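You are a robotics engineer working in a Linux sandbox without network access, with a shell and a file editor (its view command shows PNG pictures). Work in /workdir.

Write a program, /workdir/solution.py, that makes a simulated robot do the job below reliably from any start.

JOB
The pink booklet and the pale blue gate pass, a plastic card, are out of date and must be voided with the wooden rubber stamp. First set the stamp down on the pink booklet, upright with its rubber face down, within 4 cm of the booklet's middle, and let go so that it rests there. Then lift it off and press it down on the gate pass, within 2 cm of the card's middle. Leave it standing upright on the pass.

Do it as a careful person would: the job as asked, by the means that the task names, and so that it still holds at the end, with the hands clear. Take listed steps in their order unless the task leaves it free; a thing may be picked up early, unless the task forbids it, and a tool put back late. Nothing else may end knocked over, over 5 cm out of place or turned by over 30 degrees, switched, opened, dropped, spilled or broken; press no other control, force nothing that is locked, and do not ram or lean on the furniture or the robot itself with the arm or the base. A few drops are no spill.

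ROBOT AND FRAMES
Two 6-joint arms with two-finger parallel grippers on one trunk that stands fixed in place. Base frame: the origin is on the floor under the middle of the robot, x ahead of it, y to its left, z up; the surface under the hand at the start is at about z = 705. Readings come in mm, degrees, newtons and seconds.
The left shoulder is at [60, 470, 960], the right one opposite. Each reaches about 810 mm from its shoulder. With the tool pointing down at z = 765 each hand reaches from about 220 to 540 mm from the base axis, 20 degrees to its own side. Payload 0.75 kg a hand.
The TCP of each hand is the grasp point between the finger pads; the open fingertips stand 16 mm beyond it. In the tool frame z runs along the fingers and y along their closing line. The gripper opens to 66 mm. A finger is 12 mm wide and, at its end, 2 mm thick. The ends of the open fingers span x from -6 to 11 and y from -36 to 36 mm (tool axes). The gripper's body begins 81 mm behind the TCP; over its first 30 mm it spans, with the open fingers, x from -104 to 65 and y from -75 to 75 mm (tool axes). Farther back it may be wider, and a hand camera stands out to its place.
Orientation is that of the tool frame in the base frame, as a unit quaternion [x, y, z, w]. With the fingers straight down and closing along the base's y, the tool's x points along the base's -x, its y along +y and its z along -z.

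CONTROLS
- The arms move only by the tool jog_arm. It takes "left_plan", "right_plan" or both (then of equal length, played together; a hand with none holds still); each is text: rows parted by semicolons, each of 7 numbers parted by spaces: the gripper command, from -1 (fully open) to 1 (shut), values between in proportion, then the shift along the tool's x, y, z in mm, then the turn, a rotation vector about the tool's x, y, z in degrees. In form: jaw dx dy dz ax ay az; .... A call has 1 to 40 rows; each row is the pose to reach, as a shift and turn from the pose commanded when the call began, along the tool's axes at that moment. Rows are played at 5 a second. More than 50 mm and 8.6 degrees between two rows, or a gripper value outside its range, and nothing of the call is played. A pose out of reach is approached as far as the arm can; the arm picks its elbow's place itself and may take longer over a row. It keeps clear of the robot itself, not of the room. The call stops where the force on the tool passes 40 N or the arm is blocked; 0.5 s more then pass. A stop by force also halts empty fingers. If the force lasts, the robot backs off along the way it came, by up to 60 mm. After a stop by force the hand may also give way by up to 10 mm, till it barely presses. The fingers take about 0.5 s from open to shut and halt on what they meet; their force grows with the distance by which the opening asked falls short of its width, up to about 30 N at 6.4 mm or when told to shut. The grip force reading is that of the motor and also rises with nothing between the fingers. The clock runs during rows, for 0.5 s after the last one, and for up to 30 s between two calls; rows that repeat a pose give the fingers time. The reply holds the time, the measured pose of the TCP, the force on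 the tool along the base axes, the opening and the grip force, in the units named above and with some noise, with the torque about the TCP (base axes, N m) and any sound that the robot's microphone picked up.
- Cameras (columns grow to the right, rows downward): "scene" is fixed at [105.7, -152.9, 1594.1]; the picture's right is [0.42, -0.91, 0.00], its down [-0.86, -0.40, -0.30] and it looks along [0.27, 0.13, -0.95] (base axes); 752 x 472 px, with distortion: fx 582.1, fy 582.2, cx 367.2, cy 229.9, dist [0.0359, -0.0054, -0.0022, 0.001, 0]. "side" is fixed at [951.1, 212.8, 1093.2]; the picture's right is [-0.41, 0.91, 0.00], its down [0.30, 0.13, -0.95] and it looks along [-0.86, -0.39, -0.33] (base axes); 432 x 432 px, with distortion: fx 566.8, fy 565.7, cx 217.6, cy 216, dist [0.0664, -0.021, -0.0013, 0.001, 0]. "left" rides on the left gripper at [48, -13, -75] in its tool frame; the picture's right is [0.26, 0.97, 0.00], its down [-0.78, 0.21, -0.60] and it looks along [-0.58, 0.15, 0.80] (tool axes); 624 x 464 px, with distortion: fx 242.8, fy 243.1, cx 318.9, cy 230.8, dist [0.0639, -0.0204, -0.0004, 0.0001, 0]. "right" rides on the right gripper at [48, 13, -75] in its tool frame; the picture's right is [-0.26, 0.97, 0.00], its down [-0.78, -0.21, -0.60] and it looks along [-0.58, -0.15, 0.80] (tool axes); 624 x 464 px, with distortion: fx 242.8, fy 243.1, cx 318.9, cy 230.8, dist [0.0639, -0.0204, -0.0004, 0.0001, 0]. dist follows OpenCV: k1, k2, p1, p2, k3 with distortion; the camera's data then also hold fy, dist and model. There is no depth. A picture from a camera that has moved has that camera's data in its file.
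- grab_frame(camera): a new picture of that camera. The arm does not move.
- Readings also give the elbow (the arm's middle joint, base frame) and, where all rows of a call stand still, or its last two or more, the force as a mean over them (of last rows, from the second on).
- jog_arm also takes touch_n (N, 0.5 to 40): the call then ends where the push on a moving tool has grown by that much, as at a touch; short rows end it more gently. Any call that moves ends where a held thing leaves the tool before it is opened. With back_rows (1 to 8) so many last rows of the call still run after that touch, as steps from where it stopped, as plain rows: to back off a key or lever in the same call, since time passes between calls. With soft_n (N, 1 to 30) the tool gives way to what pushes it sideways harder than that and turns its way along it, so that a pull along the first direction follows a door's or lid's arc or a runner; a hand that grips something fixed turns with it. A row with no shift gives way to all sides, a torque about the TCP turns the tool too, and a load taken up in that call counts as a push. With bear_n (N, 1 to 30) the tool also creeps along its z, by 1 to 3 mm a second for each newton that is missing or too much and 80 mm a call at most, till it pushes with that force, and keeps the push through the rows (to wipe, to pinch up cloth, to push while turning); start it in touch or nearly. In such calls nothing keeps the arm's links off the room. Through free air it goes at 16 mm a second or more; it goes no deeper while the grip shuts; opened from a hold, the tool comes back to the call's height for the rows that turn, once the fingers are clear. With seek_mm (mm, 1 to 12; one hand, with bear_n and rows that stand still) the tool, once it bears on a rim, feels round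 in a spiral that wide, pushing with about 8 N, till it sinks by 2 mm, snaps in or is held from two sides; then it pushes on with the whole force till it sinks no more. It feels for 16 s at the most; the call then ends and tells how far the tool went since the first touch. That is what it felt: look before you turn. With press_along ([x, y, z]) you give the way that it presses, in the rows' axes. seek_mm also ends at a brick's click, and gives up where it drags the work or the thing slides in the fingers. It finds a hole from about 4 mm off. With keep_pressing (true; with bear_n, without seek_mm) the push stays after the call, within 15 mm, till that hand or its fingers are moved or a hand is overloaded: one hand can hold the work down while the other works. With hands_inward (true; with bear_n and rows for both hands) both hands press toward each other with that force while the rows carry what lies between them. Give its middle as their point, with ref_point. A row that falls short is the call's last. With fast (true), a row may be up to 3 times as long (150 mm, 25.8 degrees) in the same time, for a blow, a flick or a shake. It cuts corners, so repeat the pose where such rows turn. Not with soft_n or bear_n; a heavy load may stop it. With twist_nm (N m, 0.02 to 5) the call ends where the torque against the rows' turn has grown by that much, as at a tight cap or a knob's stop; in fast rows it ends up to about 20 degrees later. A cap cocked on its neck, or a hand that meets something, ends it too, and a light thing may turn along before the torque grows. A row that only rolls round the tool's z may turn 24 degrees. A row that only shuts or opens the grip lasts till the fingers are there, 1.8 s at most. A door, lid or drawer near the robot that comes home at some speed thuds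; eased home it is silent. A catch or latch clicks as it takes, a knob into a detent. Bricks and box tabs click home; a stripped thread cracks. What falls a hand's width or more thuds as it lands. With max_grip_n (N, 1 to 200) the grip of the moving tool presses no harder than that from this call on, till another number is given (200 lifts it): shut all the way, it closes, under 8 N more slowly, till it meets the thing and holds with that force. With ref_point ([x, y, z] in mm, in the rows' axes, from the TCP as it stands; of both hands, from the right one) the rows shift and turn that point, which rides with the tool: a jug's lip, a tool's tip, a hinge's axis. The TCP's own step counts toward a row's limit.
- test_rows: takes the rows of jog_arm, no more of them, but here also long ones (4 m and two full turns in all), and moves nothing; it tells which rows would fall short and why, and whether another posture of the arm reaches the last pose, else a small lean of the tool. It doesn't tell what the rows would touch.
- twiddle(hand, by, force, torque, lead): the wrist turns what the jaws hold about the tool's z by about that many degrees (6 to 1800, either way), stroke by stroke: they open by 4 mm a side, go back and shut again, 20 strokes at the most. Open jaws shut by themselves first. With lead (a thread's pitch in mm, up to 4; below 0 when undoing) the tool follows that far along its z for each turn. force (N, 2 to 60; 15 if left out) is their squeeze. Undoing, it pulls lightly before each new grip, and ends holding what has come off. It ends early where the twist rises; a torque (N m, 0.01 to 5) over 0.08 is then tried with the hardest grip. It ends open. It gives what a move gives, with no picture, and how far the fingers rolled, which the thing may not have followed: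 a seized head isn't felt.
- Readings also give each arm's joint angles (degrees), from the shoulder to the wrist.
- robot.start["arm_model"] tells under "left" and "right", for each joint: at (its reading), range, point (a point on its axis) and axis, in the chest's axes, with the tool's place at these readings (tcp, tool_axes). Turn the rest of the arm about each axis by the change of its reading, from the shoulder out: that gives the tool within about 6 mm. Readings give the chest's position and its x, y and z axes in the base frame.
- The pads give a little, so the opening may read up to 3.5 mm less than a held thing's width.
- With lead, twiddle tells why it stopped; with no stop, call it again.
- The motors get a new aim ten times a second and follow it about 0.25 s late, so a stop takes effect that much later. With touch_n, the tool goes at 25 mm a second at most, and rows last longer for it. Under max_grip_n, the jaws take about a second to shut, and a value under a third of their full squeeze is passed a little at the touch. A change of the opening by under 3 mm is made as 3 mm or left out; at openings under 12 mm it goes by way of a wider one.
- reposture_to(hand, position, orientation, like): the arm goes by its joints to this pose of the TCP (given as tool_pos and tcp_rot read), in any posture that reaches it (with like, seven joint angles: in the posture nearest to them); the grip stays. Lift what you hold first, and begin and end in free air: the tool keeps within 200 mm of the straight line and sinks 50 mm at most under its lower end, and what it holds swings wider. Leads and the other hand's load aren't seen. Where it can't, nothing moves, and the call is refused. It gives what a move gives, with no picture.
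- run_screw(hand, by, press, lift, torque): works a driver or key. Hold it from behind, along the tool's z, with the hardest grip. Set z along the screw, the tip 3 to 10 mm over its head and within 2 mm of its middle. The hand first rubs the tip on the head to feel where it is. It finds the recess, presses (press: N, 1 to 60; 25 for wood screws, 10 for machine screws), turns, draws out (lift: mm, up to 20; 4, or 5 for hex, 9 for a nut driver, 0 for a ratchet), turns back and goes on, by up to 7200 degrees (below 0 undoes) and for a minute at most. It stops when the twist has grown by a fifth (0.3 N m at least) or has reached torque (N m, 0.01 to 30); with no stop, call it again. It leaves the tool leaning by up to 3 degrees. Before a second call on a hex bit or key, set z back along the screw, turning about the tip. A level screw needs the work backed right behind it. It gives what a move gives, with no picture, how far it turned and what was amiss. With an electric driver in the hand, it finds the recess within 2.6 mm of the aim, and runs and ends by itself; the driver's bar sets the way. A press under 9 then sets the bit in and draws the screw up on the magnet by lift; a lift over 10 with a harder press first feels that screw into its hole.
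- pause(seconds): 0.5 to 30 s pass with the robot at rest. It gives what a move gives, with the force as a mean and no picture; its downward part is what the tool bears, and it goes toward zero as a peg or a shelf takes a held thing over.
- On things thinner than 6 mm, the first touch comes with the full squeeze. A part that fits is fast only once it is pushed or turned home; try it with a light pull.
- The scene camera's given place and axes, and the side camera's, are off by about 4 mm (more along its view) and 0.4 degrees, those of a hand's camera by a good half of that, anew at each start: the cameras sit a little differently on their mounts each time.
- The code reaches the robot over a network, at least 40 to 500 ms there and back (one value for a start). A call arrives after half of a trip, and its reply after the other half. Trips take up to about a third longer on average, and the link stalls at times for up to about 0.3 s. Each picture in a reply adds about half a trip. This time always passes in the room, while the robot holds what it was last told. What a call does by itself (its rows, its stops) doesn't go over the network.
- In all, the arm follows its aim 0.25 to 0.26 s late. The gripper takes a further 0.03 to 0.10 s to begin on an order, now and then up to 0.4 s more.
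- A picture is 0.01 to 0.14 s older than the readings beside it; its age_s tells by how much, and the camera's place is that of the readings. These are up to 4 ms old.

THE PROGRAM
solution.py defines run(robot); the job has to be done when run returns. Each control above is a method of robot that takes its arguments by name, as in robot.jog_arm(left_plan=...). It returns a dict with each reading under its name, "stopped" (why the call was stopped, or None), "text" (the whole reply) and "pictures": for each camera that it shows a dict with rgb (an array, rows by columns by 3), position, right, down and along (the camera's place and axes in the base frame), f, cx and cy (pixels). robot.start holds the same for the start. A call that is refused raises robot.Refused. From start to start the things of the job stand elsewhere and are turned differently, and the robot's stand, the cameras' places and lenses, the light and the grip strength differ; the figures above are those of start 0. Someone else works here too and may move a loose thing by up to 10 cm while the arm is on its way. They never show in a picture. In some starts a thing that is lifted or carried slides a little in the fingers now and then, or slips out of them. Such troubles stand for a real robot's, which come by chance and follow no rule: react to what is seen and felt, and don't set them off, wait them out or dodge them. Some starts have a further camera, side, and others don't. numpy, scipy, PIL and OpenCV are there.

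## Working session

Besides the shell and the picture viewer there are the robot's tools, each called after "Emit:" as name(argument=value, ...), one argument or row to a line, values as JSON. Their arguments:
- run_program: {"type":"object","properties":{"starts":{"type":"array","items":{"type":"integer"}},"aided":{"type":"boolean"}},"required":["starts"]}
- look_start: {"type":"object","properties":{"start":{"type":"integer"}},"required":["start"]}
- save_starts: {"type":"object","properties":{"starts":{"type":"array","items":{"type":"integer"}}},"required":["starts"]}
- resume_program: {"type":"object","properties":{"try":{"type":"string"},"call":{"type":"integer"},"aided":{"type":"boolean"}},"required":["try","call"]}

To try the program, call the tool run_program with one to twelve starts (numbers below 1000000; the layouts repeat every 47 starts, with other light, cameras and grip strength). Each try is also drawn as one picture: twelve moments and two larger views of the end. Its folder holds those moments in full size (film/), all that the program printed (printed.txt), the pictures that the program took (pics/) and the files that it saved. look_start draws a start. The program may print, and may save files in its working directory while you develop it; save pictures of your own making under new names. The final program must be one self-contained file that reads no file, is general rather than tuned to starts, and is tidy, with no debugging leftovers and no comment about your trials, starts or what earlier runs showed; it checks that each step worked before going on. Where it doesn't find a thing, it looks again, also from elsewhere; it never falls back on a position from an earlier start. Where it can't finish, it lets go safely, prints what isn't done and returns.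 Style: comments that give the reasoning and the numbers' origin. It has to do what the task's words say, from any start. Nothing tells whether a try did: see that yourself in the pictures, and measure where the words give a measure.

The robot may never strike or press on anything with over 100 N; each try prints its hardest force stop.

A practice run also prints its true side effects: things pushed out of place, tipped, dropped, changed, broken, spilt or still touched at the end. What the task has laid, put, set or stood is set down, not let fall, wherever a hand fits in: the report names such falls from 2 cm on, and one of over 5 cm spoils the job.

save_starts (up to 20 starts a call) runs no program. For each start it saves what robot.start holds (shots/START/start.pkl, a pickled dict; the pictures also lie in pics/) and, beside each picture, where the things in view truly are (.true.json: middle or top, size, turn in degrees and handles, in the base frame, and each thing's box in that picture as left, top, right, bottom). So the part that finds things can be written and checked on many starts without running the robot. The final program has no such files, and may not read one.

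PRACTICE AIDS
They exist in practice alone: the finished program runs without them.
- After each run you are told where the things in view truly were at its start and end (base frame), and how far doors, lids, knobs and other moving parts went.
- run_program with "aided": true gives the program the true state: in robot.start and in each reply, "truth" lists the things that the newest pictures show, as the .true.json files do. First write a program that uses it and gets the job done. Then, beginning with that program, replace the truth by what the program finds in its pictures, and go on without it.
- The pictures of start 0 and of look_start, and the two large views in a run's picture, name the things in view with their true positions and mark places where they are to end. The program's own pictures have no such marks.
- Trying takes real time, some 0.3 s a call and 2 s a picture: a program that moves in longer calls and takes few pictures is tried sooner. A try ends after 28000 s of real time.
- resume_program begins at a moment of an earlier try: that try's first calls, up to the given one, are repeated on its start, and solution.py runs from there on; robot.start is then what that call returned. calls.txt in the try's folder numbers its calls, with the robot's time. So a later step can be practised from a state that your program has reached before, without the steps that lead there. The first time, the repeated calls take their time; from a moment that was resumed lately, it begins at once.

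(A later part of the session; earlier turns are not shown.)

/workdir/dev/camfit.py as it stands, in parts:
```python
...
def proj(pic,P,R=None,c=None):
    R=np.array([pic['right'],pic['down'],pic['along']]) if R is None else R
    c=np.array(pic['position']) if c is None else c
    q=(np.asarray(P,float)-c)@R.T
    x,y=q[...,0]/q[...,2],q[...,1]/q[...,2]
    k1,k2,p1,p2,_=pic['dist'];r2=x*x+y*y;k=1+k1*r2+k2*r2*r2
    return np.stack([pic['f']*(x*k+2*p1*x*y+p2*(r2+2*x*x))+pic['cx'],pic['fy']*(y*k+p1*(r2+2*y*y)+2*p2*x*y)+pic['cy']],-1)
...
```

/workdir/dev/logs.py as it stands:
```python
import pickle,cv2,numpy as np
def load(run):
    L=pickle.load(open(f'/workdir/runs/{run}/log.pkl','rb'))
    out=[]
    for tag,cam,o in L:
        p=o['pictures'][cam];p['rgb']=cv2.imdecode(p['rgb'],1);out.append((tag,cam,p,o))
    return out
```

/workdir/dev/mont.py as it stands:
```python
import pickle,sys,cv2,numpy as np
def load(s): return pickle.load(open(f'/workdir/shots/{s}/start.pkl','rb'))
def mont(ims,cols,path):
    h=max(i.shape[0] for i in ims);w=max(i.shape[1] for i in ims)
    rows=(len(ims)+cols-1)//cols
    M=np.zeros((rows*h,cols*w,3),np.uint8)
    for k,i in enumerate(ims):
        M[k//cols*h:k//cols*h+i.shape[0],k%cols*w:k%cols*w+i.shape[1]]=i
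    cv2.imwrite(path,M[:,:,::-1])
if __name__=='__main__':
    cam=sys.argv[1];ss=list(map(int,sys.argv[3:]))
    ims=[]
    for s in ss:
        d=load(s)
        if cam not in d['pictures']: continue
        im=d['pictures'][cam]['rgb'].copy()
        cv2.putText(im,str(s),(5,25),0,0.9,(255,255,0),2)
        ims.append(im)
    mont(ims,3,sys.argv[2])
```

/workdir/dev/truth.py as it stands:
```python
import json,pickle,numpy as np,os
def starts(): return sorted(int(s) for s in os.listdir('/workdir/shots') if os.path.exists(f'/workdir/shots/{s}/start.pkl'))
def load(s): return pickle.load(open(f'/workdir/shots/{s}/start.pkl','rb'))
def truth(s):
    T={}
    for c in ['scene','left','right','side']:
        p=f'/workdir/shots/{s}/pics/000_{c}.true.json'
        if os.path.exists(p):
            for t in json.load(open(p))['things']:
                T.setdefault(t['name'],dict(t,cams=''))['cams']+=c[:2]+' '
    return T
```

```bash
cd /workdir; cat > dev/motion.py <<'E'
import cv2
import numpy as np
from scipy.spatial.transform import Rotation as Rot

UP = np.array([0.0, 0.0, 1.0])


def heading(azimuth):
    a = np.radians(azimuth)
    return np.array([np.cos(a), np.sin(a), 0.0])


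def attitude(azimuth, lean):
    """Tool axes with the fingers leaning from straight down toward `azimuth`, closing level."""
    z = heading(azimuth) * np.sin(np.radians(lean)) - UP * np.cos(np.radians(lean))
    y = np.cross(UP, heading(azimuth))
    return np.column_stack([np.cross(y, z), y, z])


def turn(vector):
    return cv2.Rodrigues(np.radians(np.asarray(vector, float)))[0]


def turn_between(a, b):
    return Rot.from_matrix(b @ a.T).as_rotvec(degrees=True)


class Arm:
    def __init__(self, robot, hand):
        self.robot, self.hand, self.jaw = robot, hand, -1.0
        model, chest = robot.start["arm_model"][hand], np.array(robot.start["chest position"])
        self.zero, self.axis = np.array(model["at"]), np.array(model["axis"])
        self.pivot = np.array(model["point"]) + chest
        self.home = np.array(model["tcp"]) + chest, Rot.from_matrix(np.array(model["tool_axes"]).T).as_matrix()
        self.shoulder = self.pivot[1]
        self.read(robot.start)
        self.lag = np.zeros(7)

    def read(self, reply):
        self.reply = reply
        self.pos = np.array(reply[f"{self.hand}_tool_pos"])
        self.rot = Rot.from_quat(reply[f"{self.hand}_tcp_rot"]).as_matrix()
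        self.gap = reply[f"{self.hand}_finger_gap"]
        self.joints = self.inverse(self.pos, self.rot, reply[f"{self.hand}_joint angles"])

    def forward(self, q):
        """Tool pose at joint angles q, and its Jacobian (mm and degrees per degree)."""
        rot, shift, axes, pivots = np.eye(3), np.zeros(3), [], []
        for axis, pivot, angle in zip(self.axis, self.pivot, np.asarray(q) - self.zero):
            axes.append(rot @ axis)
            pivots.append(rot @ pivot + shift)
            rot = rot @ turn(axis * angle)
            shift = pivots[-1] - rot @ pivot
        pos = rot @ self.home[0] + shift
        jacobian = np.vstack([np.radians(np.cross(axes, pos - np.array(pivots))).T, np.transpose(axes)])
        return pos, rot @ self.home[1], jacobian

    def inverse(self, pos, rot, q):
        q, weight = np.array(q, float), np.array([1, 1, 1, 3, 3, 3.0])
        for _ in range(8):
            p, r, jacobian = self.forward(q)
            jacobian = jacobian * weight[:, None]
            miss = np.r_[pos - p, turn_between(r, rot)] * weight
            q += np.clip(np.linalg.solve(jacobian.T @ jacobian + 0.5 * np.eye(7), jacobian.T @ miss), -10, 10)
        return q

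    def reach(self, pos):
        return np.linalg.norm((pos - self.shoulder)[:2])

    def azimuth(self, pos):
        return np.degrees(np.arctan2(pos[1] - self.shoulder[1], pos[0] - self.shoulder[0]))

    def polar(self, azimuth, radius, z):
        return np.r_[(self.shoulder + radius * heading(azimuth))[:2], z]

    def friction_band(self, pos):
        lift = np.interp(self.reach(pos), [420, 690], [1.05, 2.1])
        return np.array([-0.1, -lift, 0, -0.55, 0, -0.3, 0]), np.array([0.1, 0.65, 0, 0.55, 0, 0.3, 0])

    def play(self, way, step=25.0, swing=5.0, touching=False, tag='', **options):
        base_pos, base_rot, _ = self.forward(self.joints + self.lag)
        pos, rot, q, lag, aims = self.pos, self.rot, self.joints, self.lag, [self.joints + self.lag]
        for to_pos, to_rot in way:
            spin = turn_between(rot, to_rot)
            count = int(max(np.linalg.norm(to_pos - pos) / step, np.linalg.norm(spin) / swing)) + 1
            for share in np.arange(1, count + 1) / count:
                here = pos + share * (to_pos - pos)
                new = self.inverse(here, turn(share * spin) @ rot, q)
                low, high = self.friction_band(here)
                lead = np.where(new - q > 0.08, np.maximum(high, lag), np.where(new - q < -0.08, np.minimum(low, lag), lag))
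                if np.abs(lead - lag).max() > 0.8:
                    aims.append(q + lead)
                q, lag = new, lead
                aims.append(q + lag)
            pos, rot = to_pos, to_rot
        rows = []
        for aim in aims[1:]:
            p, r, _ = self.forward(aim)
            rows.append([self.jaw, *(base_rot.T @ (p - base_pos)), *(base_rot.T @ turn_between(base_rot, r))])
        self.send(rows, **options)
        self.lag = aims[-1] - self.joints
        raw=self.lag.copy()
        if self.reply["stopped"]:
            self.lag = np.zeros(7)
        elif not touching:
            low, high = self.friction_band(self.pos)
            self.lag = np.clip(self.lag, low - 0.3, high + 0.3)
        self.note(tag,'err',(self.pos-way[-1][0]).round(1),'lag',raw[[0,1,3,5]].round(1))

    def send(self, rows, **options):
        plan = "; ".join(" ".join(f"{v:.2f}" for v in row) for row in rows)
        self.read(self.robot.jog_arm(**{f"{self.hand}_plan": plan}, **options))

    def go(self, pos, rot, step=25.0, within=2.0, tag=''):
        for _ in range(3):
            self.play([(pos, rot)], step, tag=tag)
            if np.linalg.norm(self.pos - pos) < within:
                break

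    def grip(self, jaw, tag='', **options):
        self.jaw = jaw
        aim = self.joints + self.lag; p=self.pos
        self.send([[jaw, 0, 0, 0, 0, 0, 0]] * 3, **options)
        self.lag = aim - self.joints
        self.note(tag,'moved',(self.pos-p).round(1))

    def note(s,tag,*a):
        o=s.reply
        say(tag,'t',o['clock'],'p',s.pos.round(1),*a,'F',o[s.hand+'_ft_force'],'gap',s.gap,o[s.hand+'_grasp_force'],o['stopped'] or '',*[l for l in o['text'].split('\n') if not l.startswith(('left','right','chest','clock','stopped'))])
LOG=[];TXT=[]
def say(*a): TXT.append(' '.join(map(str,a)))
E
cat > dev/aided2.py <<'E'
import pickle
GZ=61
def run(robot):
    try: job(robot)
    finally:
        pickle.dump(LOG,open('log.pkl','wb'));open('trace.txt','w').write('\n'.join(TXT))
def job(robot):
    T={t['name']:t for t in robot.start['truth']}
    L,R=Arm(robot,'left'),Arm(robot,'right')
    def snap(cam,tag):
        o=robot.grab_frame(camera=cam);o=dict(o);o['reading']={k:v for k,v in R.reply.items() if k not in('truth','pictures')}
        T.update({t['name']:t for t in o['truth']});o['T']=dict(T)
        p=o['pictures'][cam];p=dict(p);p['rgb']=cv2.imencode('.png',p['rgb'])[1];o['pictures']={cam:p}
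        LOG.append((tag,cam,o));s=T['rubber stamp']
        say('   SNAP',tag,cam,'inhand',(np.array(s['handles'][0])-R.pos).round(0),[(t['name'][:2],t['centre'],t['yaw'],t['tilt']) for t in o['truth'] if t['name'] in('rubber stamp','pink booklet','expired gate pass')])
    az=L.azimuth(L.pos);r=L.reach(L.pos)
    L.play([(L.polar(az,r,1140),attitude(az,30)),(L.polar(az,380,1150),attitude(az,20)),(L.polar(-5,300,1150),attitude(-5,10))],32,7)
    R.play([(R.polar(10,300,980),attitude(10,15))],32,7)
    snap('scene','survey')
    def bk(): return np.array(T['pink booklet']['centre'])+[-15,18,1]
    def clear(p):
        b=T['pink booklet'];u=turn([0,0,b['yaw']]).T@(p-b['centre']);d=np.maximum(np.abs(u[:2])-[95,47.5],0)
        return min(np.linalg.norm(d),b['centre'][1]-14-p[1])
    tilt=np.clip(np.degrees(np.arcsin(np.clip((R.reach(bk())-545)/200,0,1))),40,66)
    def att(p): return attitude(R.azimuth(p),tilt)
    def knob(): return np.array(T['rubber stamp']['handles'][0])+[0,0,GZ-61]
    def pick(name,first):
        for k in range(3):
            st=knob();A=att(st);h=heading(R.azimuth(st))
            if first:
                R.play([(st-70*h+UP*110,attitude(R.azimuth(st),25))]);snap('right',name+'_high')
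                if np.linalg.norm(knob()-st)>6: continue
            R.go(st-55*h+15*UP,A,20,4,name+'_pre');snap('right',name+'_pre')
            if np.linalg.norm(knob()-st)<6: break
        R.go(st,A,10,1.5,name+'_at');snap('right',name+'_at')
        R.grip(1,name+'_shut');snap('right',name+'_shut')
    def lost():
        return np.linalg.norm(knob()-R.pos)>25
    def place(name,goal,press):
        R.go(R.pos+UP*18,R.rot,6,6,name+'_lift');snap('right',name+'_lift')
        if lost(): return
        g=goal();top=g+UP*(GZ+18)
        if name=='bk':
            p=R.pos.copy();d=(top-p)*[1,1,0];d/=np.linalg.norm(d)
            while clear(p+5*d)>55: p+=5*d
            R.play([(p,att(p))],15,tag='low');snap('right',name+'_gate')
            if lost(): return
            p[2]=top[2]+5;R.play([(p,att(p))],12,tag='rise');snap('right',name+'_far');snap('scene',name+'_far')
        else:
            p=g.copy();h=heading(R.azimuth(g))
            while clear(p)<55: p-=5*h
            d=(R.pos-p)*[1,1,0];d/=np.linalg.norm(d)
            while clear(p+5*d)>55: p+=5*d
            p[2]=R.pos[2]+4;R.play([(p,att(p))],15,tag='off');snap('right',name+'_gate')
            if lost(): return
            p[2]=top[2];R.play([(p,att(p))],12,tag='sink');snap('right',name+'_far');snap('scene',name+'_far')
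        if lost(): return
        g=goal();A=att(g)
        R.go(g+UP*(GZ+16),A,15,3,name+'_hover');snap('right',name+'_hover');snap('scene',name+'_hover')
        if lost(): return
        for dz in (4,0,-4,-8)+press:
            R.play([(g+UP*(GZ+dz),A)],4,touching=True,tag=f'{name}_down{dz}')
        snap('right',name+'_down')
        R.grip(-1,name+'_open');R.lag[:]=0
        h=heading(R.azimuth(g))
        R.play([(R.pos-55*h+15*UP,A)],10,tag='back');snap('right',name+'_back');snap('scene',name+'_back')
        return True
    pick('p1',True)
    if place('bk',bk,()):
        pick('p2',False);place('cd',lambda:np.array(T['expired gate pass']['centre']),(-12,))
    R.jaw=-1
    R.play([(R.pos+UP*100,R.rot)]);R.play([(R.polar(10,300,980),attitude(10,15))],32,7);snap('scene','end')
E
cat dev/motion.py dev/aided2.py > solution.py
```

```text
(no output)
```

Emit:
run_program(
  starts=[10,26,4,5],
  aided=true,
)

```text
start 10: the program ran to its end; ended at 74 s after 65 calls; force stops 0; side effects: none; picture: runs/007_start10/film.png
truly, at the start (base frame, mm): rubber stamp middle [350.0, -141.0, 744.0], turned -90.0 degrees; pink booklet middle [488.0, 134.0, 756.0], turned -138.0 degrees; expired gate pass middle [497.0, -164.0, 706.0], turned -120.0 degrees; sketch book middle [518.0, 312.0, 883.0], turned -91.0 degrees; bin bag roll middle [382.0, 248.0, 738.0], turned -93.0 degrees; garden catalogue middle [525.0, 326.0, 868.0], turned -91.0 degrees; rural architecture book middle [524.0, 340.0, 860.0], turned -91.0 degrees; stair catalogue middle [526.0, 388.0, 860.0], turned -91.0 degrees; magazine file middle [518.0, 353.0, 862.0], turned -91.0 degrees; bin bag roll tail middle [345.0, 352.0, 710.0], its own corners [[306.0, 417.0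, 705.0], [299.0, 297.0, 710.0], [384.0, 292.0, 708.0], [390.0, 412.0, 705.0]], 96% lying open; drafting machine beam middle [688.0, 158.0, 740.0], slid to 0.0 (shut -420.0, open 20.0)
truly, at the end (base frame, mm): rubber stamp middle [500.0, -159.0, 745.0], turned -100.0 degrees; pink booklet middle [490.0, 136.0, 756.0], turned -138.0 degrees; expired gate pass middle [497.0, -164.0, 706.0], turned -120.0 degrees; sketch book middle [518.0, 312.0, 883.0], turned -91.0 degrees; stair catalogue middle [526.0, 388.0, 860.0], turned -91.0 degrees; garden catalogue middle [525.0, 326.0, 868.0], turned -91.0 degrees; rural architecture book middle [524.0, 340.0, 860.0], turned -91.0 degrees; eraser middle [610.0, -435.0, 711.0], turned -20.0 degrees; drafting tape middle [630.0, -365.0, 714.0], turned -90.0 degrees; magazine file middle [518.0, 353.0, 862.0], turned -91.0 degrees; calculator clear key middle [590.0, -617.0, 722.0], slid to -0.0 (shut 0.0, open 3.0); clutch pencil middle [640.0, -520.0, 710.0], turned 2.0 degrees; calculator zero key middle [588.0, -643.0, 722.0], slid to -0.0 (shut 0.0, open 3.0); clutch pencil middle [640.0, -550.0, 710.0], turned -3.0 degrees; calculator one key middle [616.0, -619.0, 722.0], slid to -0.0 (shut 0.0, open 3.0); calculator equals key middle [586.0, -669.0, 722.0], slid to -0.0 (shut 0.0, open 3.0)
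truly, parts that move: drafting machine beam slides from -420 (shut) to 20 (open) mm: 0 at the start, 0 to 0 on the way, -0 at the end; calculator clear key slides from 0 (shut) to 3 (open) mm: -0 at the start, -0 to -0 on the way, -0 at the end; calculator zero key slides from 0 (shut) to 3 (open) mm: -0 at the start, -0 to -0 on the way, -0 at the end; calculator one key slides from 0 (shut) to 3 (open) mm: -0 at the start, -0 to -0 on the way, -0 at the end; calculator equals key slides from 0 (shut) to 3 (open) mm: -0 at the start, -0 to -0 on the way, -0 at the end; drawing lamp upper arm turns from -5 (shut) to 35 (open) degrees: -0 at the start, -0 to -0 on the way, -0 at the end

start 26: the program ran to its end; ended at 29 s after 20 calls; force stops 0; side effects: none; picture: runs/007_start26/film.png
truly, at the start (base frame, mm): rubber stamp middle [262.0, -60.0, 744.0], turned -90.0 degrees; pink booklet middle [438.0, 84.0, 756.0], turned -138.0 degrees; expired gate pass middle [412.0, -76.0, 706.0], turned -42.0 degrees; sketch book middle [468.0, 262.0, 883.0], turned -91.0 degrees; rural architecture book middle [474.0, 290.0, 860.0], turned -91.0 degrees; stove catalogue middle [478.0, 303.0, 858.0], turned -91.0 degrees; ironwork catalogue middle [481.0, 314.0, 855.0], turned -91.0 degrees; roof light catalogue middle [483.0, 326.0, 853.0], turned -91.0 degrees; stair catalogue middle [476.0, 338.0, 860.0], turned -91.0 degrees; magazine file middle [468.0, 303.0, 862.0], turned -91.0 degrees; bin bag roll middle [332.0, 198.0, 738.0], turned -93.0 degrees; casement catalogue middle [481.0, 346.0, 858.0], turned -91.0 degrees; bin bag roll tail middle [295.0, 302.0, 710.0], its own corners [[256.0, 367.0, 705.0], [249.0, 247.0, 710.0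], [334.0, 242.0, 708.0], [340.0, 362.0, 705.0]], 96% lying open; filled bin bag middle [665.0, -165.0, 781.0]; drafting machine beam middle [638.0, 108.0, 740.0], slid to 0.0 (shut -420.0, open 20.0); drafting tape middle [580.0, -415.0, 714.0], turned -90.0 degrees
truly, at the end (base frame, mm): rubber stamp middle [262.0, -60.0, 744.0], turned -90.0 degrees; pink booklet middle [438.0, 84.0, 756.0], turned -138.0 degrees; expired gate pass middle [412.0, -76.0, 706.0], turned -42.0 degrees; stair catalogue middle [476.0, 338.0, 860.0], turned -91.0 degrees; casement catalogue middle [481.0, 346.0, 858.0], turned -91.0 degrees; eraser middle [560.0, -485.0, 711.0], turned -20.0 degrees; sketch book middle [468.0, 262.0, 883.0], turned -91.0 degrees; drafting tape middle [580.0, -415.0, 714.0], turned -90.0 degrees; roof light catalogue middle [483.0, 326.0, 853.0], turned -91.0 degrees; ironwork catalogue middle [481.0, 314.0, 855.0], turned -91.0 degrees; stove catalogue middle [478.0, 303.0, 858.0], turned -91.0 degrees; rural architecture book middle [474.0, 290.0, 860.0], turned -91.0 degrees; magazine file middle [468.0, 303.0, 862.0], turned -91.0 degrees; clutch pencil middle [590.0, -570.0, 710.0], turned 2.0 degrees; clutch pencil middle [590.0, -600.0, 710.0], turned -3.0 degrees; calculator clear key middle [540.0, -667.0, 722.0], slid to -0.0 (shut 0.0, open 3.0)
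truly, parts that move: drafting machine beam slides from -420 (shut) to 20 (open) mm: 0 at the start, 0 to 0 on the way, 0 at the end; folded drafting arm protractor head turns from -45 (shut) to 45 (open) degrees: -0 at the start, -0 to -0 on the way, -0 at the end; calculator clear key slides from 0 (shut) to 3 (open) mm: -0 at the start, -0 to -0 on the way, -0 at the end

start 4: the program ran to its end; ended at 31 s after 17 calls; force stops 0; side effects: stamp tipped; stamp was not pressed home; picture: runs/007_start4/film.png
truly, at the start (base frame, mm): rubber stamp middle [491.0, -59.0, 744.0], turned -90.0 degrees; pink booklet middle [488.0, 84.0, 756.0], turned -138.0 degrees; expired gate pass middle [446.0, -195.0, 706.0], turned -117.0 degrees; sketch book middle [518.0, 262.0, 883.0], turned -91.0 degrees; garden catalogue middle [525.0, 276.0, 868.0], turned -91.0 degrees; rural architecture book middle [524.0, 290.0, 860.0], turned -91.0 degrees; bin bag roll middle [382.0, 198.0, 738.0], turned -93.0 degrees; stove catalogue middle [528.0, 303.0, 858.0], turned -91.0 degrees; ironwork catalogue middle [531.0, 314.0, 855.0], turned -91.0 degrees; roof light catalogue middle [533.0, 326.0, 853.0], turned -91.0 degrees; stair catalogue middle [526.0, 338.0, 860.0], turned -91.0 degrees; magazine file middle [518.0, 303.0, 862.0], turned -91.0 degrees; bin bag roll tail middle [345.0, 302.0, 710.0], its own corners [[306.0, 367.0, 705.0], [299.0, 247.0, 710.0], [384.0, 242.0, 708.0], [390.0, 362.0, 705.0]], 96% lying open; drafting machine beam middle [688.0, 108.0, 740.0], slid to 0.0 (shut -420.0, open 20.0); filled bin bag middle [715.0, -165.0, 781.0]; drafting tape middle [630.0, -415.0, 714.0], turned -90.0 degrees
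truly, at the end (base frame, mm): rubber stamp middle [566.0, -48.0, 721.0], turned -81.0 degrees; pink booklet middle [488.0, 84.0, 756.0], turned -138.0 degrees; expired gate pass middle [446.0, -195.0, 706.0], turned -117.0 degrees; stair catalogue middle [526.0, 338.0, 860.0], turned -91.0 degrees; sketch book middle [518.0, 262.0, 883.0], turned -91.0 degrees; roof light catalogue middle [533.0, 326.0, 853.0], turned -91.0 degrees; ironwork catalogue middle [531.0, 314.0, 855.0], turned -91.0 degrees; stove catalogue middle [528.0, 303.0, 858.0], turned -91.0 degrees; rural architecture book middle [524.0, 290.0, 860.0], turned -91.0 degrees; garden catalogue middle [525.0, 276.0, 868.0], turned -91.0 degrees; eraser middle [610.0, -485.0, 711.0], turned -20.0 degrees; drafting tape middle [630.0, -415.0, 714.0], turned -90.0 degrees; magazine file middle [518.0, 303.0, 862.0], turned -91.0 degrees; clutch pencil middle [640.0, -570.0, 710.0], turned 2.0 degrees; clutch pencil middle [640.0, -600.0, 710.0], turned -3.0 degrees
truly, parts that move: drafting machine beam slides from -420 (shut) to 20 (open) mm: 0 at the start, 0 to 0 on the way, 0 at the end; calculator clear key slides from 0 (shut) to 3 (open) mm: -0 at the start, -0 to -0 on the way, -0 at the end; calculator one key slides from 0 (shut) to 3 (open) mm: -0 at the start, -0 to -0 on the way, -0 at the end; drawing lamp upper arm turns from -5 (shut) to 35 (open) degrees: -0 at the start, -0 to -0 on the way, -0 at the end

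start 5: the program ran to its end; ended at 71 s after 62 calls; force stops 0; side effects: none; picture: runs/007_start5/film.png
truly, at the start (base frame, mm): rubber stamp middle [431.0, -111.0, 744.0], turned -90.0 degrees; pink booklet middle [488.0, 34.0, 756.0], turned -138.0 degrees; expired gate pass middle [494.0, -266.0, 706.0], turned -148.0 degrees; sketch book middle [518.0, 213.0, 883.0], turned -91.0 degrees; bin bag roll middle [382.0, 148.0, 738.0], turned -93.0 degrees; rural architecture book middle [524.0, 240.0, 860.0], turned -91.0 degrees; stove catalogue middle [528.0, 253.0, 858.0], turned -91.0 degrees; ironwork catalogue middle [531.0, 264.0, 855.0], turned -91.0 degrees; roof light catalogue middle [533.0, 276.0, 853.0], turned -91.0 degrees; stair catalogue middle [526.0, 288.0, 860.0], turned -91.0 degrees; magazine file middle [518.0, 253.0, 862.0], turned -91.0 degrees; casement catalogue middle [531.0, 296.0, 858.0], turned -91.0 degrees; bin bag roll tail middle [345.0, 252.0, 710.0], its own corners [[305.0, 317.0, 705.0], [299.0, 197.0, 710.0], [384.0, 192.0, 708.0], [390.0, 312.0, 705.0]], 96% lying open; drafting tape middle [630.0, -465.0, 714.0], turned -90.0 degrees; filled bin bag middle [715.0, -215.0, 781.0]; eraser middle [610.0, -535.0, 711.0], turned -20.0 degrees
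truly, at the end (base frame, mm): rubber stamp middle [472.0, -270.0, 745.0], turned -114.0 degrees; pink booklet middle [489.0, 34.0, 756.0], turned -138.0 degrees; expired gate pass middle [494.0, -266.0, 706.0], turned -148.0 degrees; stair catalogue middle [526.0, 288.0, 860.0], turned -91.0 degrees; casement catalogue middle [531.0, 296.0, 858.0], turned -91.0 degrees; roof light catalogue middle [533.0, 276.0, 853.0], turned -91.0 degrees; drafting tape middle [630.0, -465.0, 714.0], turned -90.0 degrees; ironwork catalogue middle [531.0, 264.0, 855.0], turned -91.0 degrees; sketch book middle [518.0, 213.0, 883.0], turned -91.0 degrees; stove catalogue middle [528.0, 253.0, 858.0], turned -91.0 degrees; eraser middle [610.0, -535.0, 711.0], turned -20.0 degrees; rural architecture book middle [524.0, 240.0, 860.0], turned -91.0 degrees; magazine file middle [518.0, 253.0, 862.0], turned -91.0 degrees; folded drafting arm protractor head middle [532.0, 565.0, 766.0], turned to -0.0 degrees (shut -45.0, open 45.0); clutch pencil middle [640.0, -620.0, 710.0], turned 2.0 degrees
truly, parts that move: folded drafting arm protractor head turns from -45 (shut) to 45 (open) degrees: -0 at the start, -0 to -0 on the way, -0 at the end; drafting machine beam slides from -420 (shut) to 20 (open) mm: 0 at the start, 0 to 0 on the way, 0 at the end
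```

```bash
cd /workdir; cat > dev/tr.sh <<'E'
#!/bin/bash
# compact trace view
sed "s/\.0\b//g; s/, ('pi.*//; s/\[('ru', //; s/  */ /g; s/\[ /[/g; s/\. / /g; s/\.\]/]/g" /workdir/runs/$1/trace.txt | cut -c1-${2:-210}
E
chmod +x dev/tr.sh; dev/tr.sh 007_start26 330| tail -n +4; echo; dev/tr.sh 007_start4 330| tail -n +4; echo; dev/tr.sh 007_start5 | grep -v "scene" | tail -n +8
```

```text
 t 12 p [233.4 -123 875.3] err [2.3 -0.2 -0.7] lag [0.4 0.4 -0.4 -0.5] F [-5.6, -11.6, 1.6] gap 66 0.2 
 SNAP p1_high right inhand [29 63 -109] [262, -60, 744], -90, 0)
p1_pre t 13.7 p [238 -117.1 824.2] err [0.3 -7.8 43.2] lag [0.6 11.5 4 -22.9] F [1.1, 3.7, 6.3] gap 66 0.1 
p1_pre t 14.6 p [237.2 -116.5 824.1] err [-0.5 -7.2 43.1] lag [0.5 11.7 4 -22.2] F [0.1, 4.4, 6.4] gap 66 0.1 
p1_pre t 15.5 p [237 -116.2 823.2] err [-0.7 -6.9 42.2] lag [0.5 11.5 4 -22 ] F [0.7, 3.8, 7.2] gap 66 0.1 
 SNAP p1_pre right inhand [25 56 -57] [262, -60, 744], -90, 0)
p1_at t 17.4 p [244.5 -100.1 812.1] err [-17.5 -40.1 46.1] lag [0.8 14.7 -7.4 -13.2] F [-4.6, -10.1, 5.9] gap 66 0 
p1_at t 18.3 p [244.8 -99.8 812.2] err [-17.2 -39.8 46.2] lag [0.8 14.7 -7.7 -13 ] F [-4.8, -9.2, 5.2] gap 66 0 
p1_at t 19.2 p [245 -99.6 812.3] err [-17 -39.6 46.3] lag [0.8 14.7 -7.6 -13.1] F [-4.9, -8.1, 5] gap 66 0 
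 SNAP p1_at right inhand [17 40 -46] [262, -60, 744], -90, 0)
p1_shut t 21.2 p [244.8 -99 812.6] moved [-0.2 0.6 0.3] F [-5.3, -8.6, 4.7] gap 0 21.2 
 SNAP p1_shut right inhand [17 39 -47] [262, -60, 744], -90, 0)
bk_lift t 23.1 p [246 -99.7 832.1] err [1.2 -0.7 1.5] lag [0.7 -0.8 -0.8 0.2] F [3.7, -0.7, -9.7] gap 0 21.6 
 SNAP bk_lift right inhand [16 40 -66] [262, -60, 744], -90, 0)
 t 25.1 p [246.6 -102.4 933.6] err [0.6 -2.7 1.5] lag [-0.1 -0.5 -1.1 -0.1] F [-1.1, -0.7, -10.3] gap 66 0.2 
 t 28.6 p [353.7 -415.9 977.8] err [-1.7 1.9 -2.2] lag [0.2 0.2 -0.4 -0.3] F [-10.9, -1, -5.5] gap 66 0 
 SNAP end scene inhand [-92 356 -212] [262, -60, 744], -90, 0)

 t 12.3 p [441.3 -110.4 875.2] err [1 -3.1 -0.8] lag [0.4 0.7 -0.7 -0.6] F [-11.2, -11.6, 2.1] gap 66 0 
 SNAP p1_high right inhand [50 51 -109] [491, -59, 744], -90, 0)
p1_pre t 15.1 p [448.2 -95.5 780.4] err [-3 1.4 -0.6] lag [0 0.8 0.5 -1.3] F [2.7, 4.3, 4.3] gap 66 0 
 SNAP p1_pre right inhand [43 36 -14] [491, -59, 744], -90, 0)
p1_at t 17.9 p [490.5 -59.3 764 ] err [-0.5 -0.3 -2 ] lag [0.1 0.6 -0.6 0.5] F [-13, -10.4, 7.5] gap 66 0.1 
p1_at t 19.1 p [492.1 -59.1 767 ] err [1.1 -0.1 1 ] lag [0.1 -1.7 -0.5 0.4] F [0.5, 2.9, -10.4] gap 66 0 
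 SNAP p1_at right inhand [16 4 -1] [507, -55, 744], -103, 1)
p1_shut t 21.5 p [493.2 -59.1 768.2] moved [1.1 0 1.2] F [2.8, 1.3, -8.6] gap 0 19.4 
 SNAP p1_shut right inhand [95 14 -47] [566, -48, 721], -81, 89)
bk_lift t 24 p [492.2 -58.9 785.1] err [-1 0.2 -1.1] lag [0.1 -1.9 0.3 0.8] F [10.7, 11.5, -12.7] gap 0 19.5 
 SNAP bk_lift right inhand [96 14 -64] [566, -48, 721], -81, 89)
 t 26.7 p [491.4 -61.7 885.9] err [-0.8 -2.8 0.8] lag [0.2 -1.4 -1.1 0.5] F [-3.4, -0.8, -10] gap 66 0.1 
 t 30.6 p [353 -416.6 982.5] err [-2.2 1.3 2.5] lag [0.2 -0.4 -1.3 1.1] F [0.6, 0.1, -10.6] gap 66 0.1 
 SNAP end scene inhand [235 372 -262] [566, -48, 721], -81, 89)

p1_at t 16.4 p [430.5 -109.6 765.7] err [-0.5 1.4 -0.3] lag [-0.2 -1.5 0.7 -0.3] F [9.7, 11.2, -10.5] gap 65.9 0 
p1_at t 17.2 p [430.7 -110.3 766.3] err [-0.3 0.7 0.3] lag [-0.4 -1.5 0.8 -0.4] F [11.3, 9.8, -11.5] gap 65.9 0.1 
 SNAP p1_at right inhand [0 -1 -0] [431, -111, 744], -90, 0)
p1_shut t 18.9 p [430.6 -111.4 766.7] moved [-0.1 -1.1 0.4] F [8.5, 11.7, -3.5] gap 29.6 26.2 
 SNAP p1_shut right inhand [-1 1 -1] [430, -110, 745], -89, 1)
bk_lift t 20.7 p [430 -112.1 782.8] err [-0.6 -0.7 -1.9] lag [-0.1 -1.6 0.6 0.1] F [9.7, 9.9, -11] gap 29.6 26 
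 SNAP bk_lift right inhand [-1 1 -1] [429, -111, 761], -89, 0)
low t 21.8 p [429.8 -112.3 782.8] err [-0.2 -0.2 0 ] lag [-0.1 -1.6 0.5 0.2] F [8.4, 9.4, -12.2] gap 29.6 26 
 SNAP bk_gate right inhand [-1 1 -1] [429, -111, 761], -89, 0)
rise t 23.8 p [430.2 -112.3 841.5] err [0.2 -0.2 0.5] lag [0 -1.5 -0.7 0.6] F [-2.9, -1.9, -11.2] gap 28.1 25.8 
 SNAP bk_far right inhand [-2 -1 0] [430, -111, 821], -88, 7)
bk_hover t 27.5 p [474.4 50.6 834.6] err [1.4 -1.4 0.6] lag [0.3 0.7 -0.5 0.1] F [-15.5, -19.4, 1.9] gap 28.1 25.6 
 SNAP bk_hover right inhand [-2 0 2] [473, 54, 815], -80, 6)
bk_down4 t 29.5 p [472.7 52.1 820.6] err [-0.3 0.1 -1.4] lag [0.1 0.5 0.8 -0.6] F [2.5, 1, 3.8] gap 28.1 25.9 
bk_down0 t 30.4 p [472.8 53 818.7] err [-0.2 1 0.7] lag [-0.1 0.7 0.8 -0.4] F [2, 6.2, 5.6] gap 28.1 26.3 
bk_down-4 t 31.4 p [473.2 53.6 818.6] err [0.2 1.6 4.6] lag [-0.2 1 0.7 -0.1] F [-1, 2, 8] gap 28.1 24.8 
bk_down-8 t 32.6 p [474 54.1 818.4] err [1 2.1 8.4] lag [-0.2 1.8 0.5 0.4] F [0.5, 2, 10.7] gap 28.1 26.3 
 SNAP bk_down right inhand [-3 1 3] [472, 57, 799], -80, 6)
bk_open t 34.3 p [472.9 50.1 804.9] moved [-1.1 -4 -13.5] F [0.6, 1.9, 3.9] gap 65.9 0 
back t 36.3 p [437 3.5 811.1] err [-1.8 -3.5 -8.8] lag [0 -2.6 0.5 -1 ] F [13.2, 16.7, -7] gap 65.9 0.1 
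 SNAP bk_back right inhand [36 56 7] [473, 59, 796], -80, 0)
p2_pre t 38 p [439.4 14 831.7] err [0.2 -1.6 -1.3] lag [0.2 -2 -0.8 0.4] F [-0.9, -2.7, -9.6] gap 65.9 0.1 
 SNAP p2_pre right inhand [34 45 -14] [473, 59, 796], -80, 0)
p2_at t 40.2 p [471.7 58 816.2] err [-1.3 -1 -1.8] lag [0.2 0.7 -1.1 0.3] F [-14.8, -21.2, 3.7] gap 65.9 0 
p2_at t 41 p [473.1 60.4 818.5] err [0.1 1.4 0.5] lag [0.1 0.5 -0.5 -0.4] F [-15.4, -18.4, 4.9] gap 65.9 0 
 SNAP p2_at right inhand [-0 -1 -0] [473, 59, 796], -80, 0)
p2_shut t 42.7 p [473.6 60.7 819.1] moved [0.5 0.3 0.6] F [-13.3, -19.3, 4] gap 29.2 25.5 
 SNAP p2_shut right inhand [-3 0 -1] [471, 61, 796], -79, 1)
cd_lift t 44.5 p [472.5 60.4 833.5] err [-1.1 -0.3 -3.6] lag [0.1 -2.4 -0.4 0 ] F [-1.8, -1.8, -8.9] gap 29.6 26.2 
 SNAP cd_lift right inhand [-2 -0 -2] [471, 61, 810], -79, 2)
off t 48 p [484.1 -109.9 842.1] err [0.3 1.4 4.6] lag [-0.2 -1.9 0.7 -0.7] F [14.2, 11.9, -7.5] gap 29.2 26.2 
 SNAP cd_gate right inhand [-2 -1 -3] [483, -110, 817], -91, 3)
sink t 50.2 p [486.5 -111.5 786.8] err [2.7 -0.2 1.8] lag [0.1 0.7 -0.4 -0.3] F [-9.2, -7.7, 6.4] gap 29.2 26 
 SNAP cd_far right inhand [-2 0 -3] [486, -111, 762], -91, 3)
cd_hover t 53.8 p [494.6 -263.5 783.2] err [0.6 2.5 0.2] lag [-0.1 -1.7 0.9 -0.5] F [13.8, 7.7, -10.4] gap 29.6 25.8 
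 SNAP cd_hover right inhand [-3 -2 -4] [493, -265, 757], -106, 3)
cd_down4 t 55.8 p [494 -266.6 771.9] err [0 -0.6 0.9] lag [0 0.8 0.5 0.1] F [3.7, 2.7, 8.2] gap 29.2 26.1 
cd_down0 t 57.3 p [497.8 -265.9 771.2] err [3.8 0.1 4.2] lag [0.2 1.1 -0.1 -0.3] F [-11.3, -6, 11.2] gap 29.2 26.1 
cd_down-4 t 58.5 p [499.6 -264.7 770.9] err [5.6 1.3 7.9] lag [0.2 1.7 0.8 0.3] F [2.8, -0.7, 13.8] gap 29.2 25.9 
cd_down-8 t 59.9 p [500.7 -264.7 770.5] err [6.7 1.3 11.5] lag [0.4 2.8 1 0.9] F [-0.6, -2, 23.3] gap 29.2 24.9 
cd_down-12 t 62.1 p [498.7 -263.9 765.8] err [4.7 2.1 10.8] lag [0.5 4 1 1.3] F [-6.7, -7, 33.3] gap 27.3 25.9 
 SNAP cd_down right inhand [-4 -2 1] [495, -266, 745], -107, 0)
cd_open t 63.7 p [484.7 -268 739.1] moved [-14 -4.1 -26.7] F [1.8, -0.7, 9.1] gap 65.9 0 
back t 65.8 p [426.3 -294.3 743.3] err [-8.6 -2.9 -10.8] lag [-0.2 -2.2 0.3 -1.5] F [11.7, 4.1, -12.1] gap 65.9 0 
 SNAP cd_back right inhand [46 24 24] [472, -270, 745], -114, 0)
 t 68.2 p [422.8 -295 841.9] err [-3.5 -0.7 -1.4] lag [-0.4 -1.1 -1.2 0.5] F [-2.6, -0.5, -10.6] gap 65.9 0.1 
 t 70.7 p [353.4 -416.7 979.3] err [-2 1.3 -0.7] lag [-0.5 -0.8 -1.1 0.8] F [0.4, 0.8, -9.4] gap 65.9 0.1 
```

```bash
cd /workdir/dev; python3 - <<'E'
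from logs import *
from mont import mont
ims=[]
for run,tags in (('007_start4',['p1_high','p1_pre','p1_at']),('007_start5',['p1_at','bk_far','cd_far'])):
    ims+=[p['rgb'] for t,c,p,o in load(run) if t in tags and c=='right']
mont(ims,3,'m1.png')
for t,c,p,o in load('007_start26'):
    if t=='p1_pre': print([l for l in o['reading']['text'].split('\n') if not l.startswith('left')])
E
./tr.sh 007_start10 | grep "inhand" | grep -v scene | cut -c1-70 | paste - -
```

```text
['clock: 15.5', 'right_tool_pos: [237.0, -116.2, 823.2]', 'right_tcp_rot: [-0.504, 0.813, 0.152, 0.247]', 'right_ft_force: [0.7, 3.8, 7.2]', 'right_torque: [-0.35, 0.19, -0.05]', 'right_finger_gap: 66.0', 'right_grasp_force: 0.1', 'right_joint angles: [63.4, 12.1, 0.0, 134.9, -5.0, -0.6, 4.8]', 'right_elbow: [113.8, -361.9, 1240.9]', "right hand out of reach, approached as far as the arm can: row 1 (row 1: the arm would meet the robot's body; short by 15.0 mm and 3.0 degrees)", "right joints allow a turn about the tool's z of: [90.0, 0.0]", 'chest position: [0.0, 0.1, 960.1]', 'chest axes: [[1.0, 0.0, 0.0], [0.0, 1.0, 0.0], [0.0, 0.0, 1.0]]']
 SNAP p1_high right inhand [45 54 -110] [350, -141, 744], -90, 0)	 SNAP p1_pre right inhand [35 41 -15] [350, -141, 744], -90, 0)
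 SNAP p1_at right inhand [-0 1 -0] [350, -141, 744], -90, 0)	 SNAP p1_shut right inhand [-2 2 -2] [349, -140, 744], -89, 1)
 SNAP bk_lift right inhand [-2 1 -1] [348, -141, 761], -89, 1)	 SNAP bk_gate right inhand [-2 2 -0] [408, -6, 762], -83, 1)
 SNAP bk_far right inhand [-2 0 -0] [404, -5, 816], -83, 0)	 SNAP bk_hover right inhand [-3 0 -0] [472, 153, 812], -80, 1)
 SNAP bk_down right inhand [-2 1 0] [471, 156, 796], -79, 2)	 SNAP bk_back right inhand [29 50 -4] [473, 156, 796], -79, 0)
 SNAP p2_pre right inhand [30 45 -15] [473, 156, 796], -79, 0)	 SNAP p2_at right inhand [-0 0 2] [473, 156, 796], -79, 0)
 SNAP p2_shut right inhand [-1 1 1] [472, 157, 796], -79, 0)	 SNAP cd_lift right inhand [-1 0 0] [471, 156, 811], -79, 0)
 SNAP cd_gate right inhand [-2 1 1] [484, -7, 821], -88, 1)	 SNAP cd_far right inhand [-2 2 -0] [483, -7, 764], -88, 1)
 SNAP cd_hover right inhand [-2 0 -1] [495, -165, 758], -101, 0)	 SNAP cd_down right inhand [-2 1 -1] [500, -159, 745], -100, 1)
 SNAP cd_back right inhand [50 42 13] [500, -159, 745], -100, 0)	
```

View /workdir/dev/m1.png

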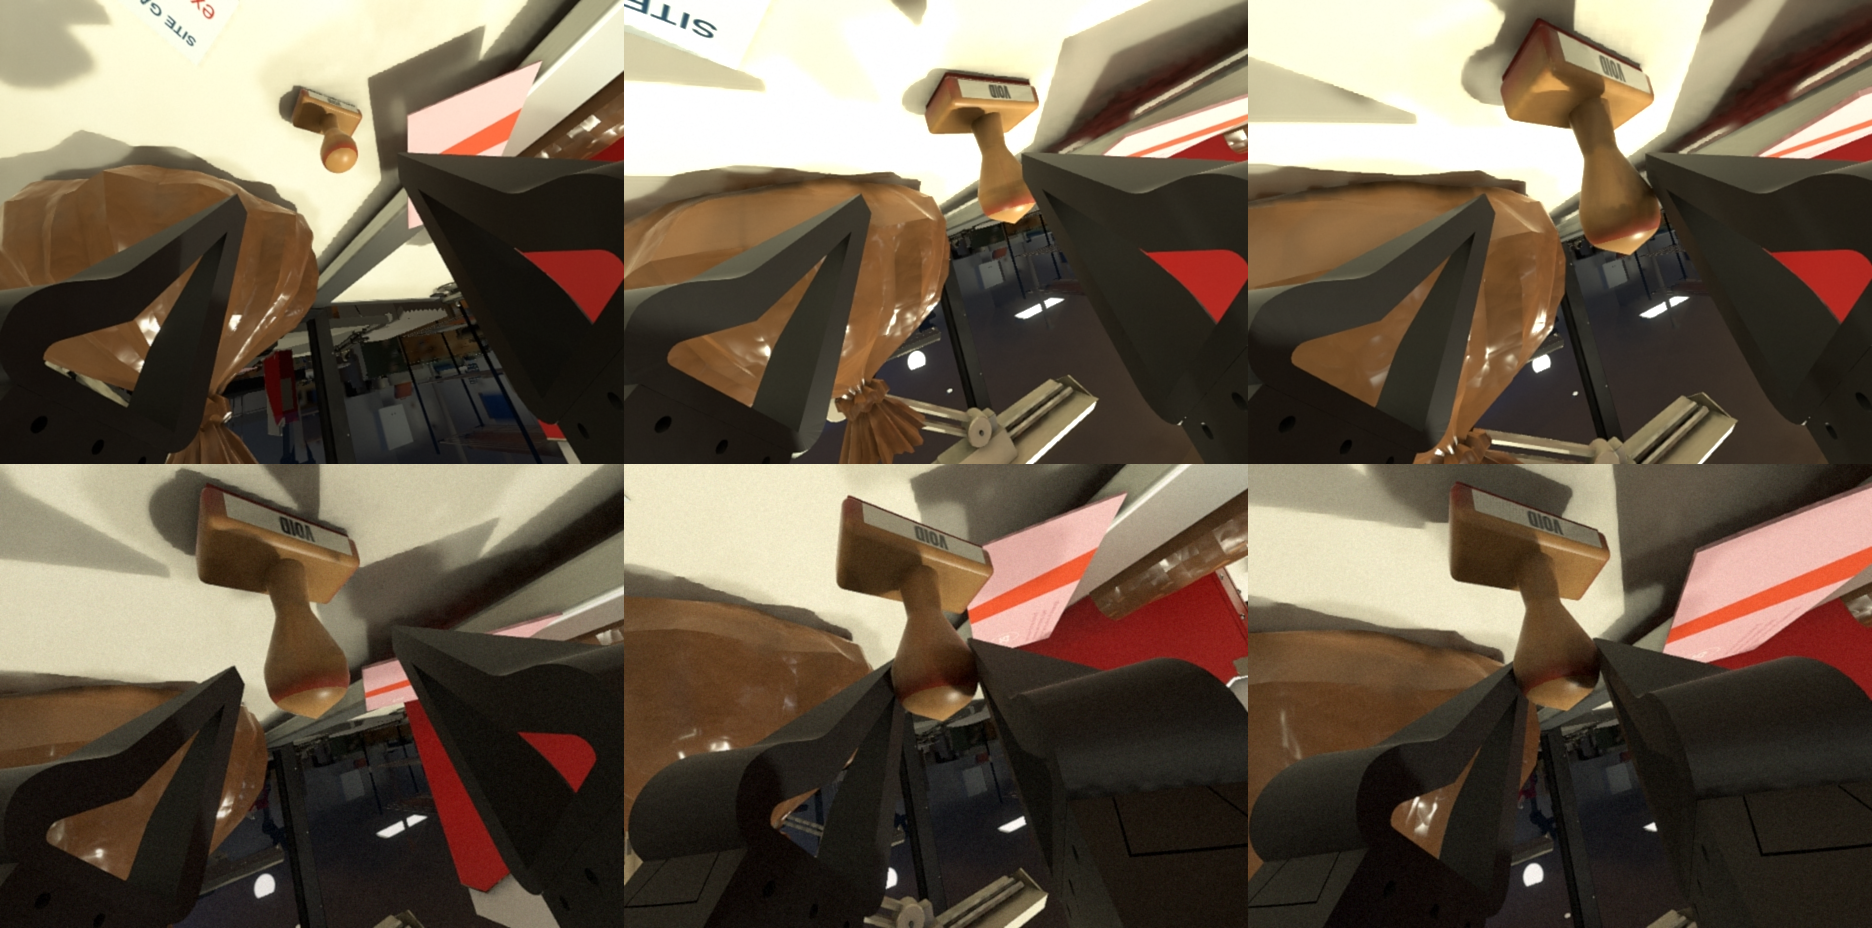

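```bash
cd /workdir/dev; python3 - <<'E'
from camfit import *
from truth import *
from mont import mont
def rect(pic,c,yaw,w,h,s):
    u,v=np.meshgrid((np.arange(int(w*s))-(w*s-1)/2)/s,-(np.arange(int(h*s))-(h*s-1)/2)/s)
    a=np.radians(yaw);P=np.stack([c[0]+u*np.cos(a)-v*np.sin(a),c[1]+u*np.sin(a)+v*np.cos(a),0*u+c[2]],-1)
    m=proj(pic,P).astype(np.float32);return cv2.remap(pic['rgb'],m[...,0],m[...,1],cv2.INTER_CUBIC)
def avg(name,w,h,s,ref,yaw=None,dz=0):
    r=None;A=[]
    for k in [ref]+starts():
        t=truth(k)[name];im=rect(load(k)['pictures']['scene'],np.array(t['centre'])+[0,0,dz],t['yaw'] if yaw is None else yaw,w,h,s)
        g=im[...,1].astype(np.float32);g=g-cv2.GaussianBlur(g,(0,0),8*s)
        if r is None:r=g
        m=int(15*s);res=cv2.matchTemplate(g,r[m:-m,m:-m],cv2.TM_CCOEFF_NORMED);_,v,_,l=cv2.minMaxLoc(res)
        if v>0.5: A.append((im,l[0]-m,l[1]-m))
    d=np.mean([a[1:] for a in A],0);print(name,len(A),d/s,np.std([a[1:] for a in A],0)/s)
    return np.median([cv2.warpAffine(a[0],np.float32([[1,0,d[0]-a[1]],[0,1,d[1]-a[2]]]),a[0].shape[1::-1]) for a in A],0).astype(np.uint8)
def grid(im,w,h,s,st):
    for x in range(-int(w/2)//st*st,int(w/2),st):
        X=int((x+w/2)*s);cv2.line(im,(X,0),(X,8),(0,0,255));cv2.putText(im,str(x),(X-8,20),0,.35,(0,0,255))
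    for y in range(-int(h/2)//st*st,int(h/2),st):
        Y=int((h/2-y)*s);cv2.line(im,(0,Y),(8,Y),(0,0,255));cv2.putText(im,str(y),(10,Y+4),0,.35,(0,0,255))
    return im
a=avg('expired gate pass',120,90,5,1);b=avg('pink booklet',230,140,3,17,dz=1);c=avg('pink booklet',460,300,1.5,17,0,-1)
np.savez('tex.npz',card=a,book=b)
mont([grid(a.copy(),120,90,5,10),grid(b.copy(),230,140,3,20),grid(c,460,300,1.5,20)],3,'m1.png')
E
```

```text
expired gate pass 53 [-1.85283019  0.34716981] [5.2700866  4.56089216]
pink booklet 31 [-2.17204301 -4.79569892] [5.15207511 4.53080054]
pink booklet 7 [ 3.71428571 -0.95238095] [5.33163238 3.96584054]
```

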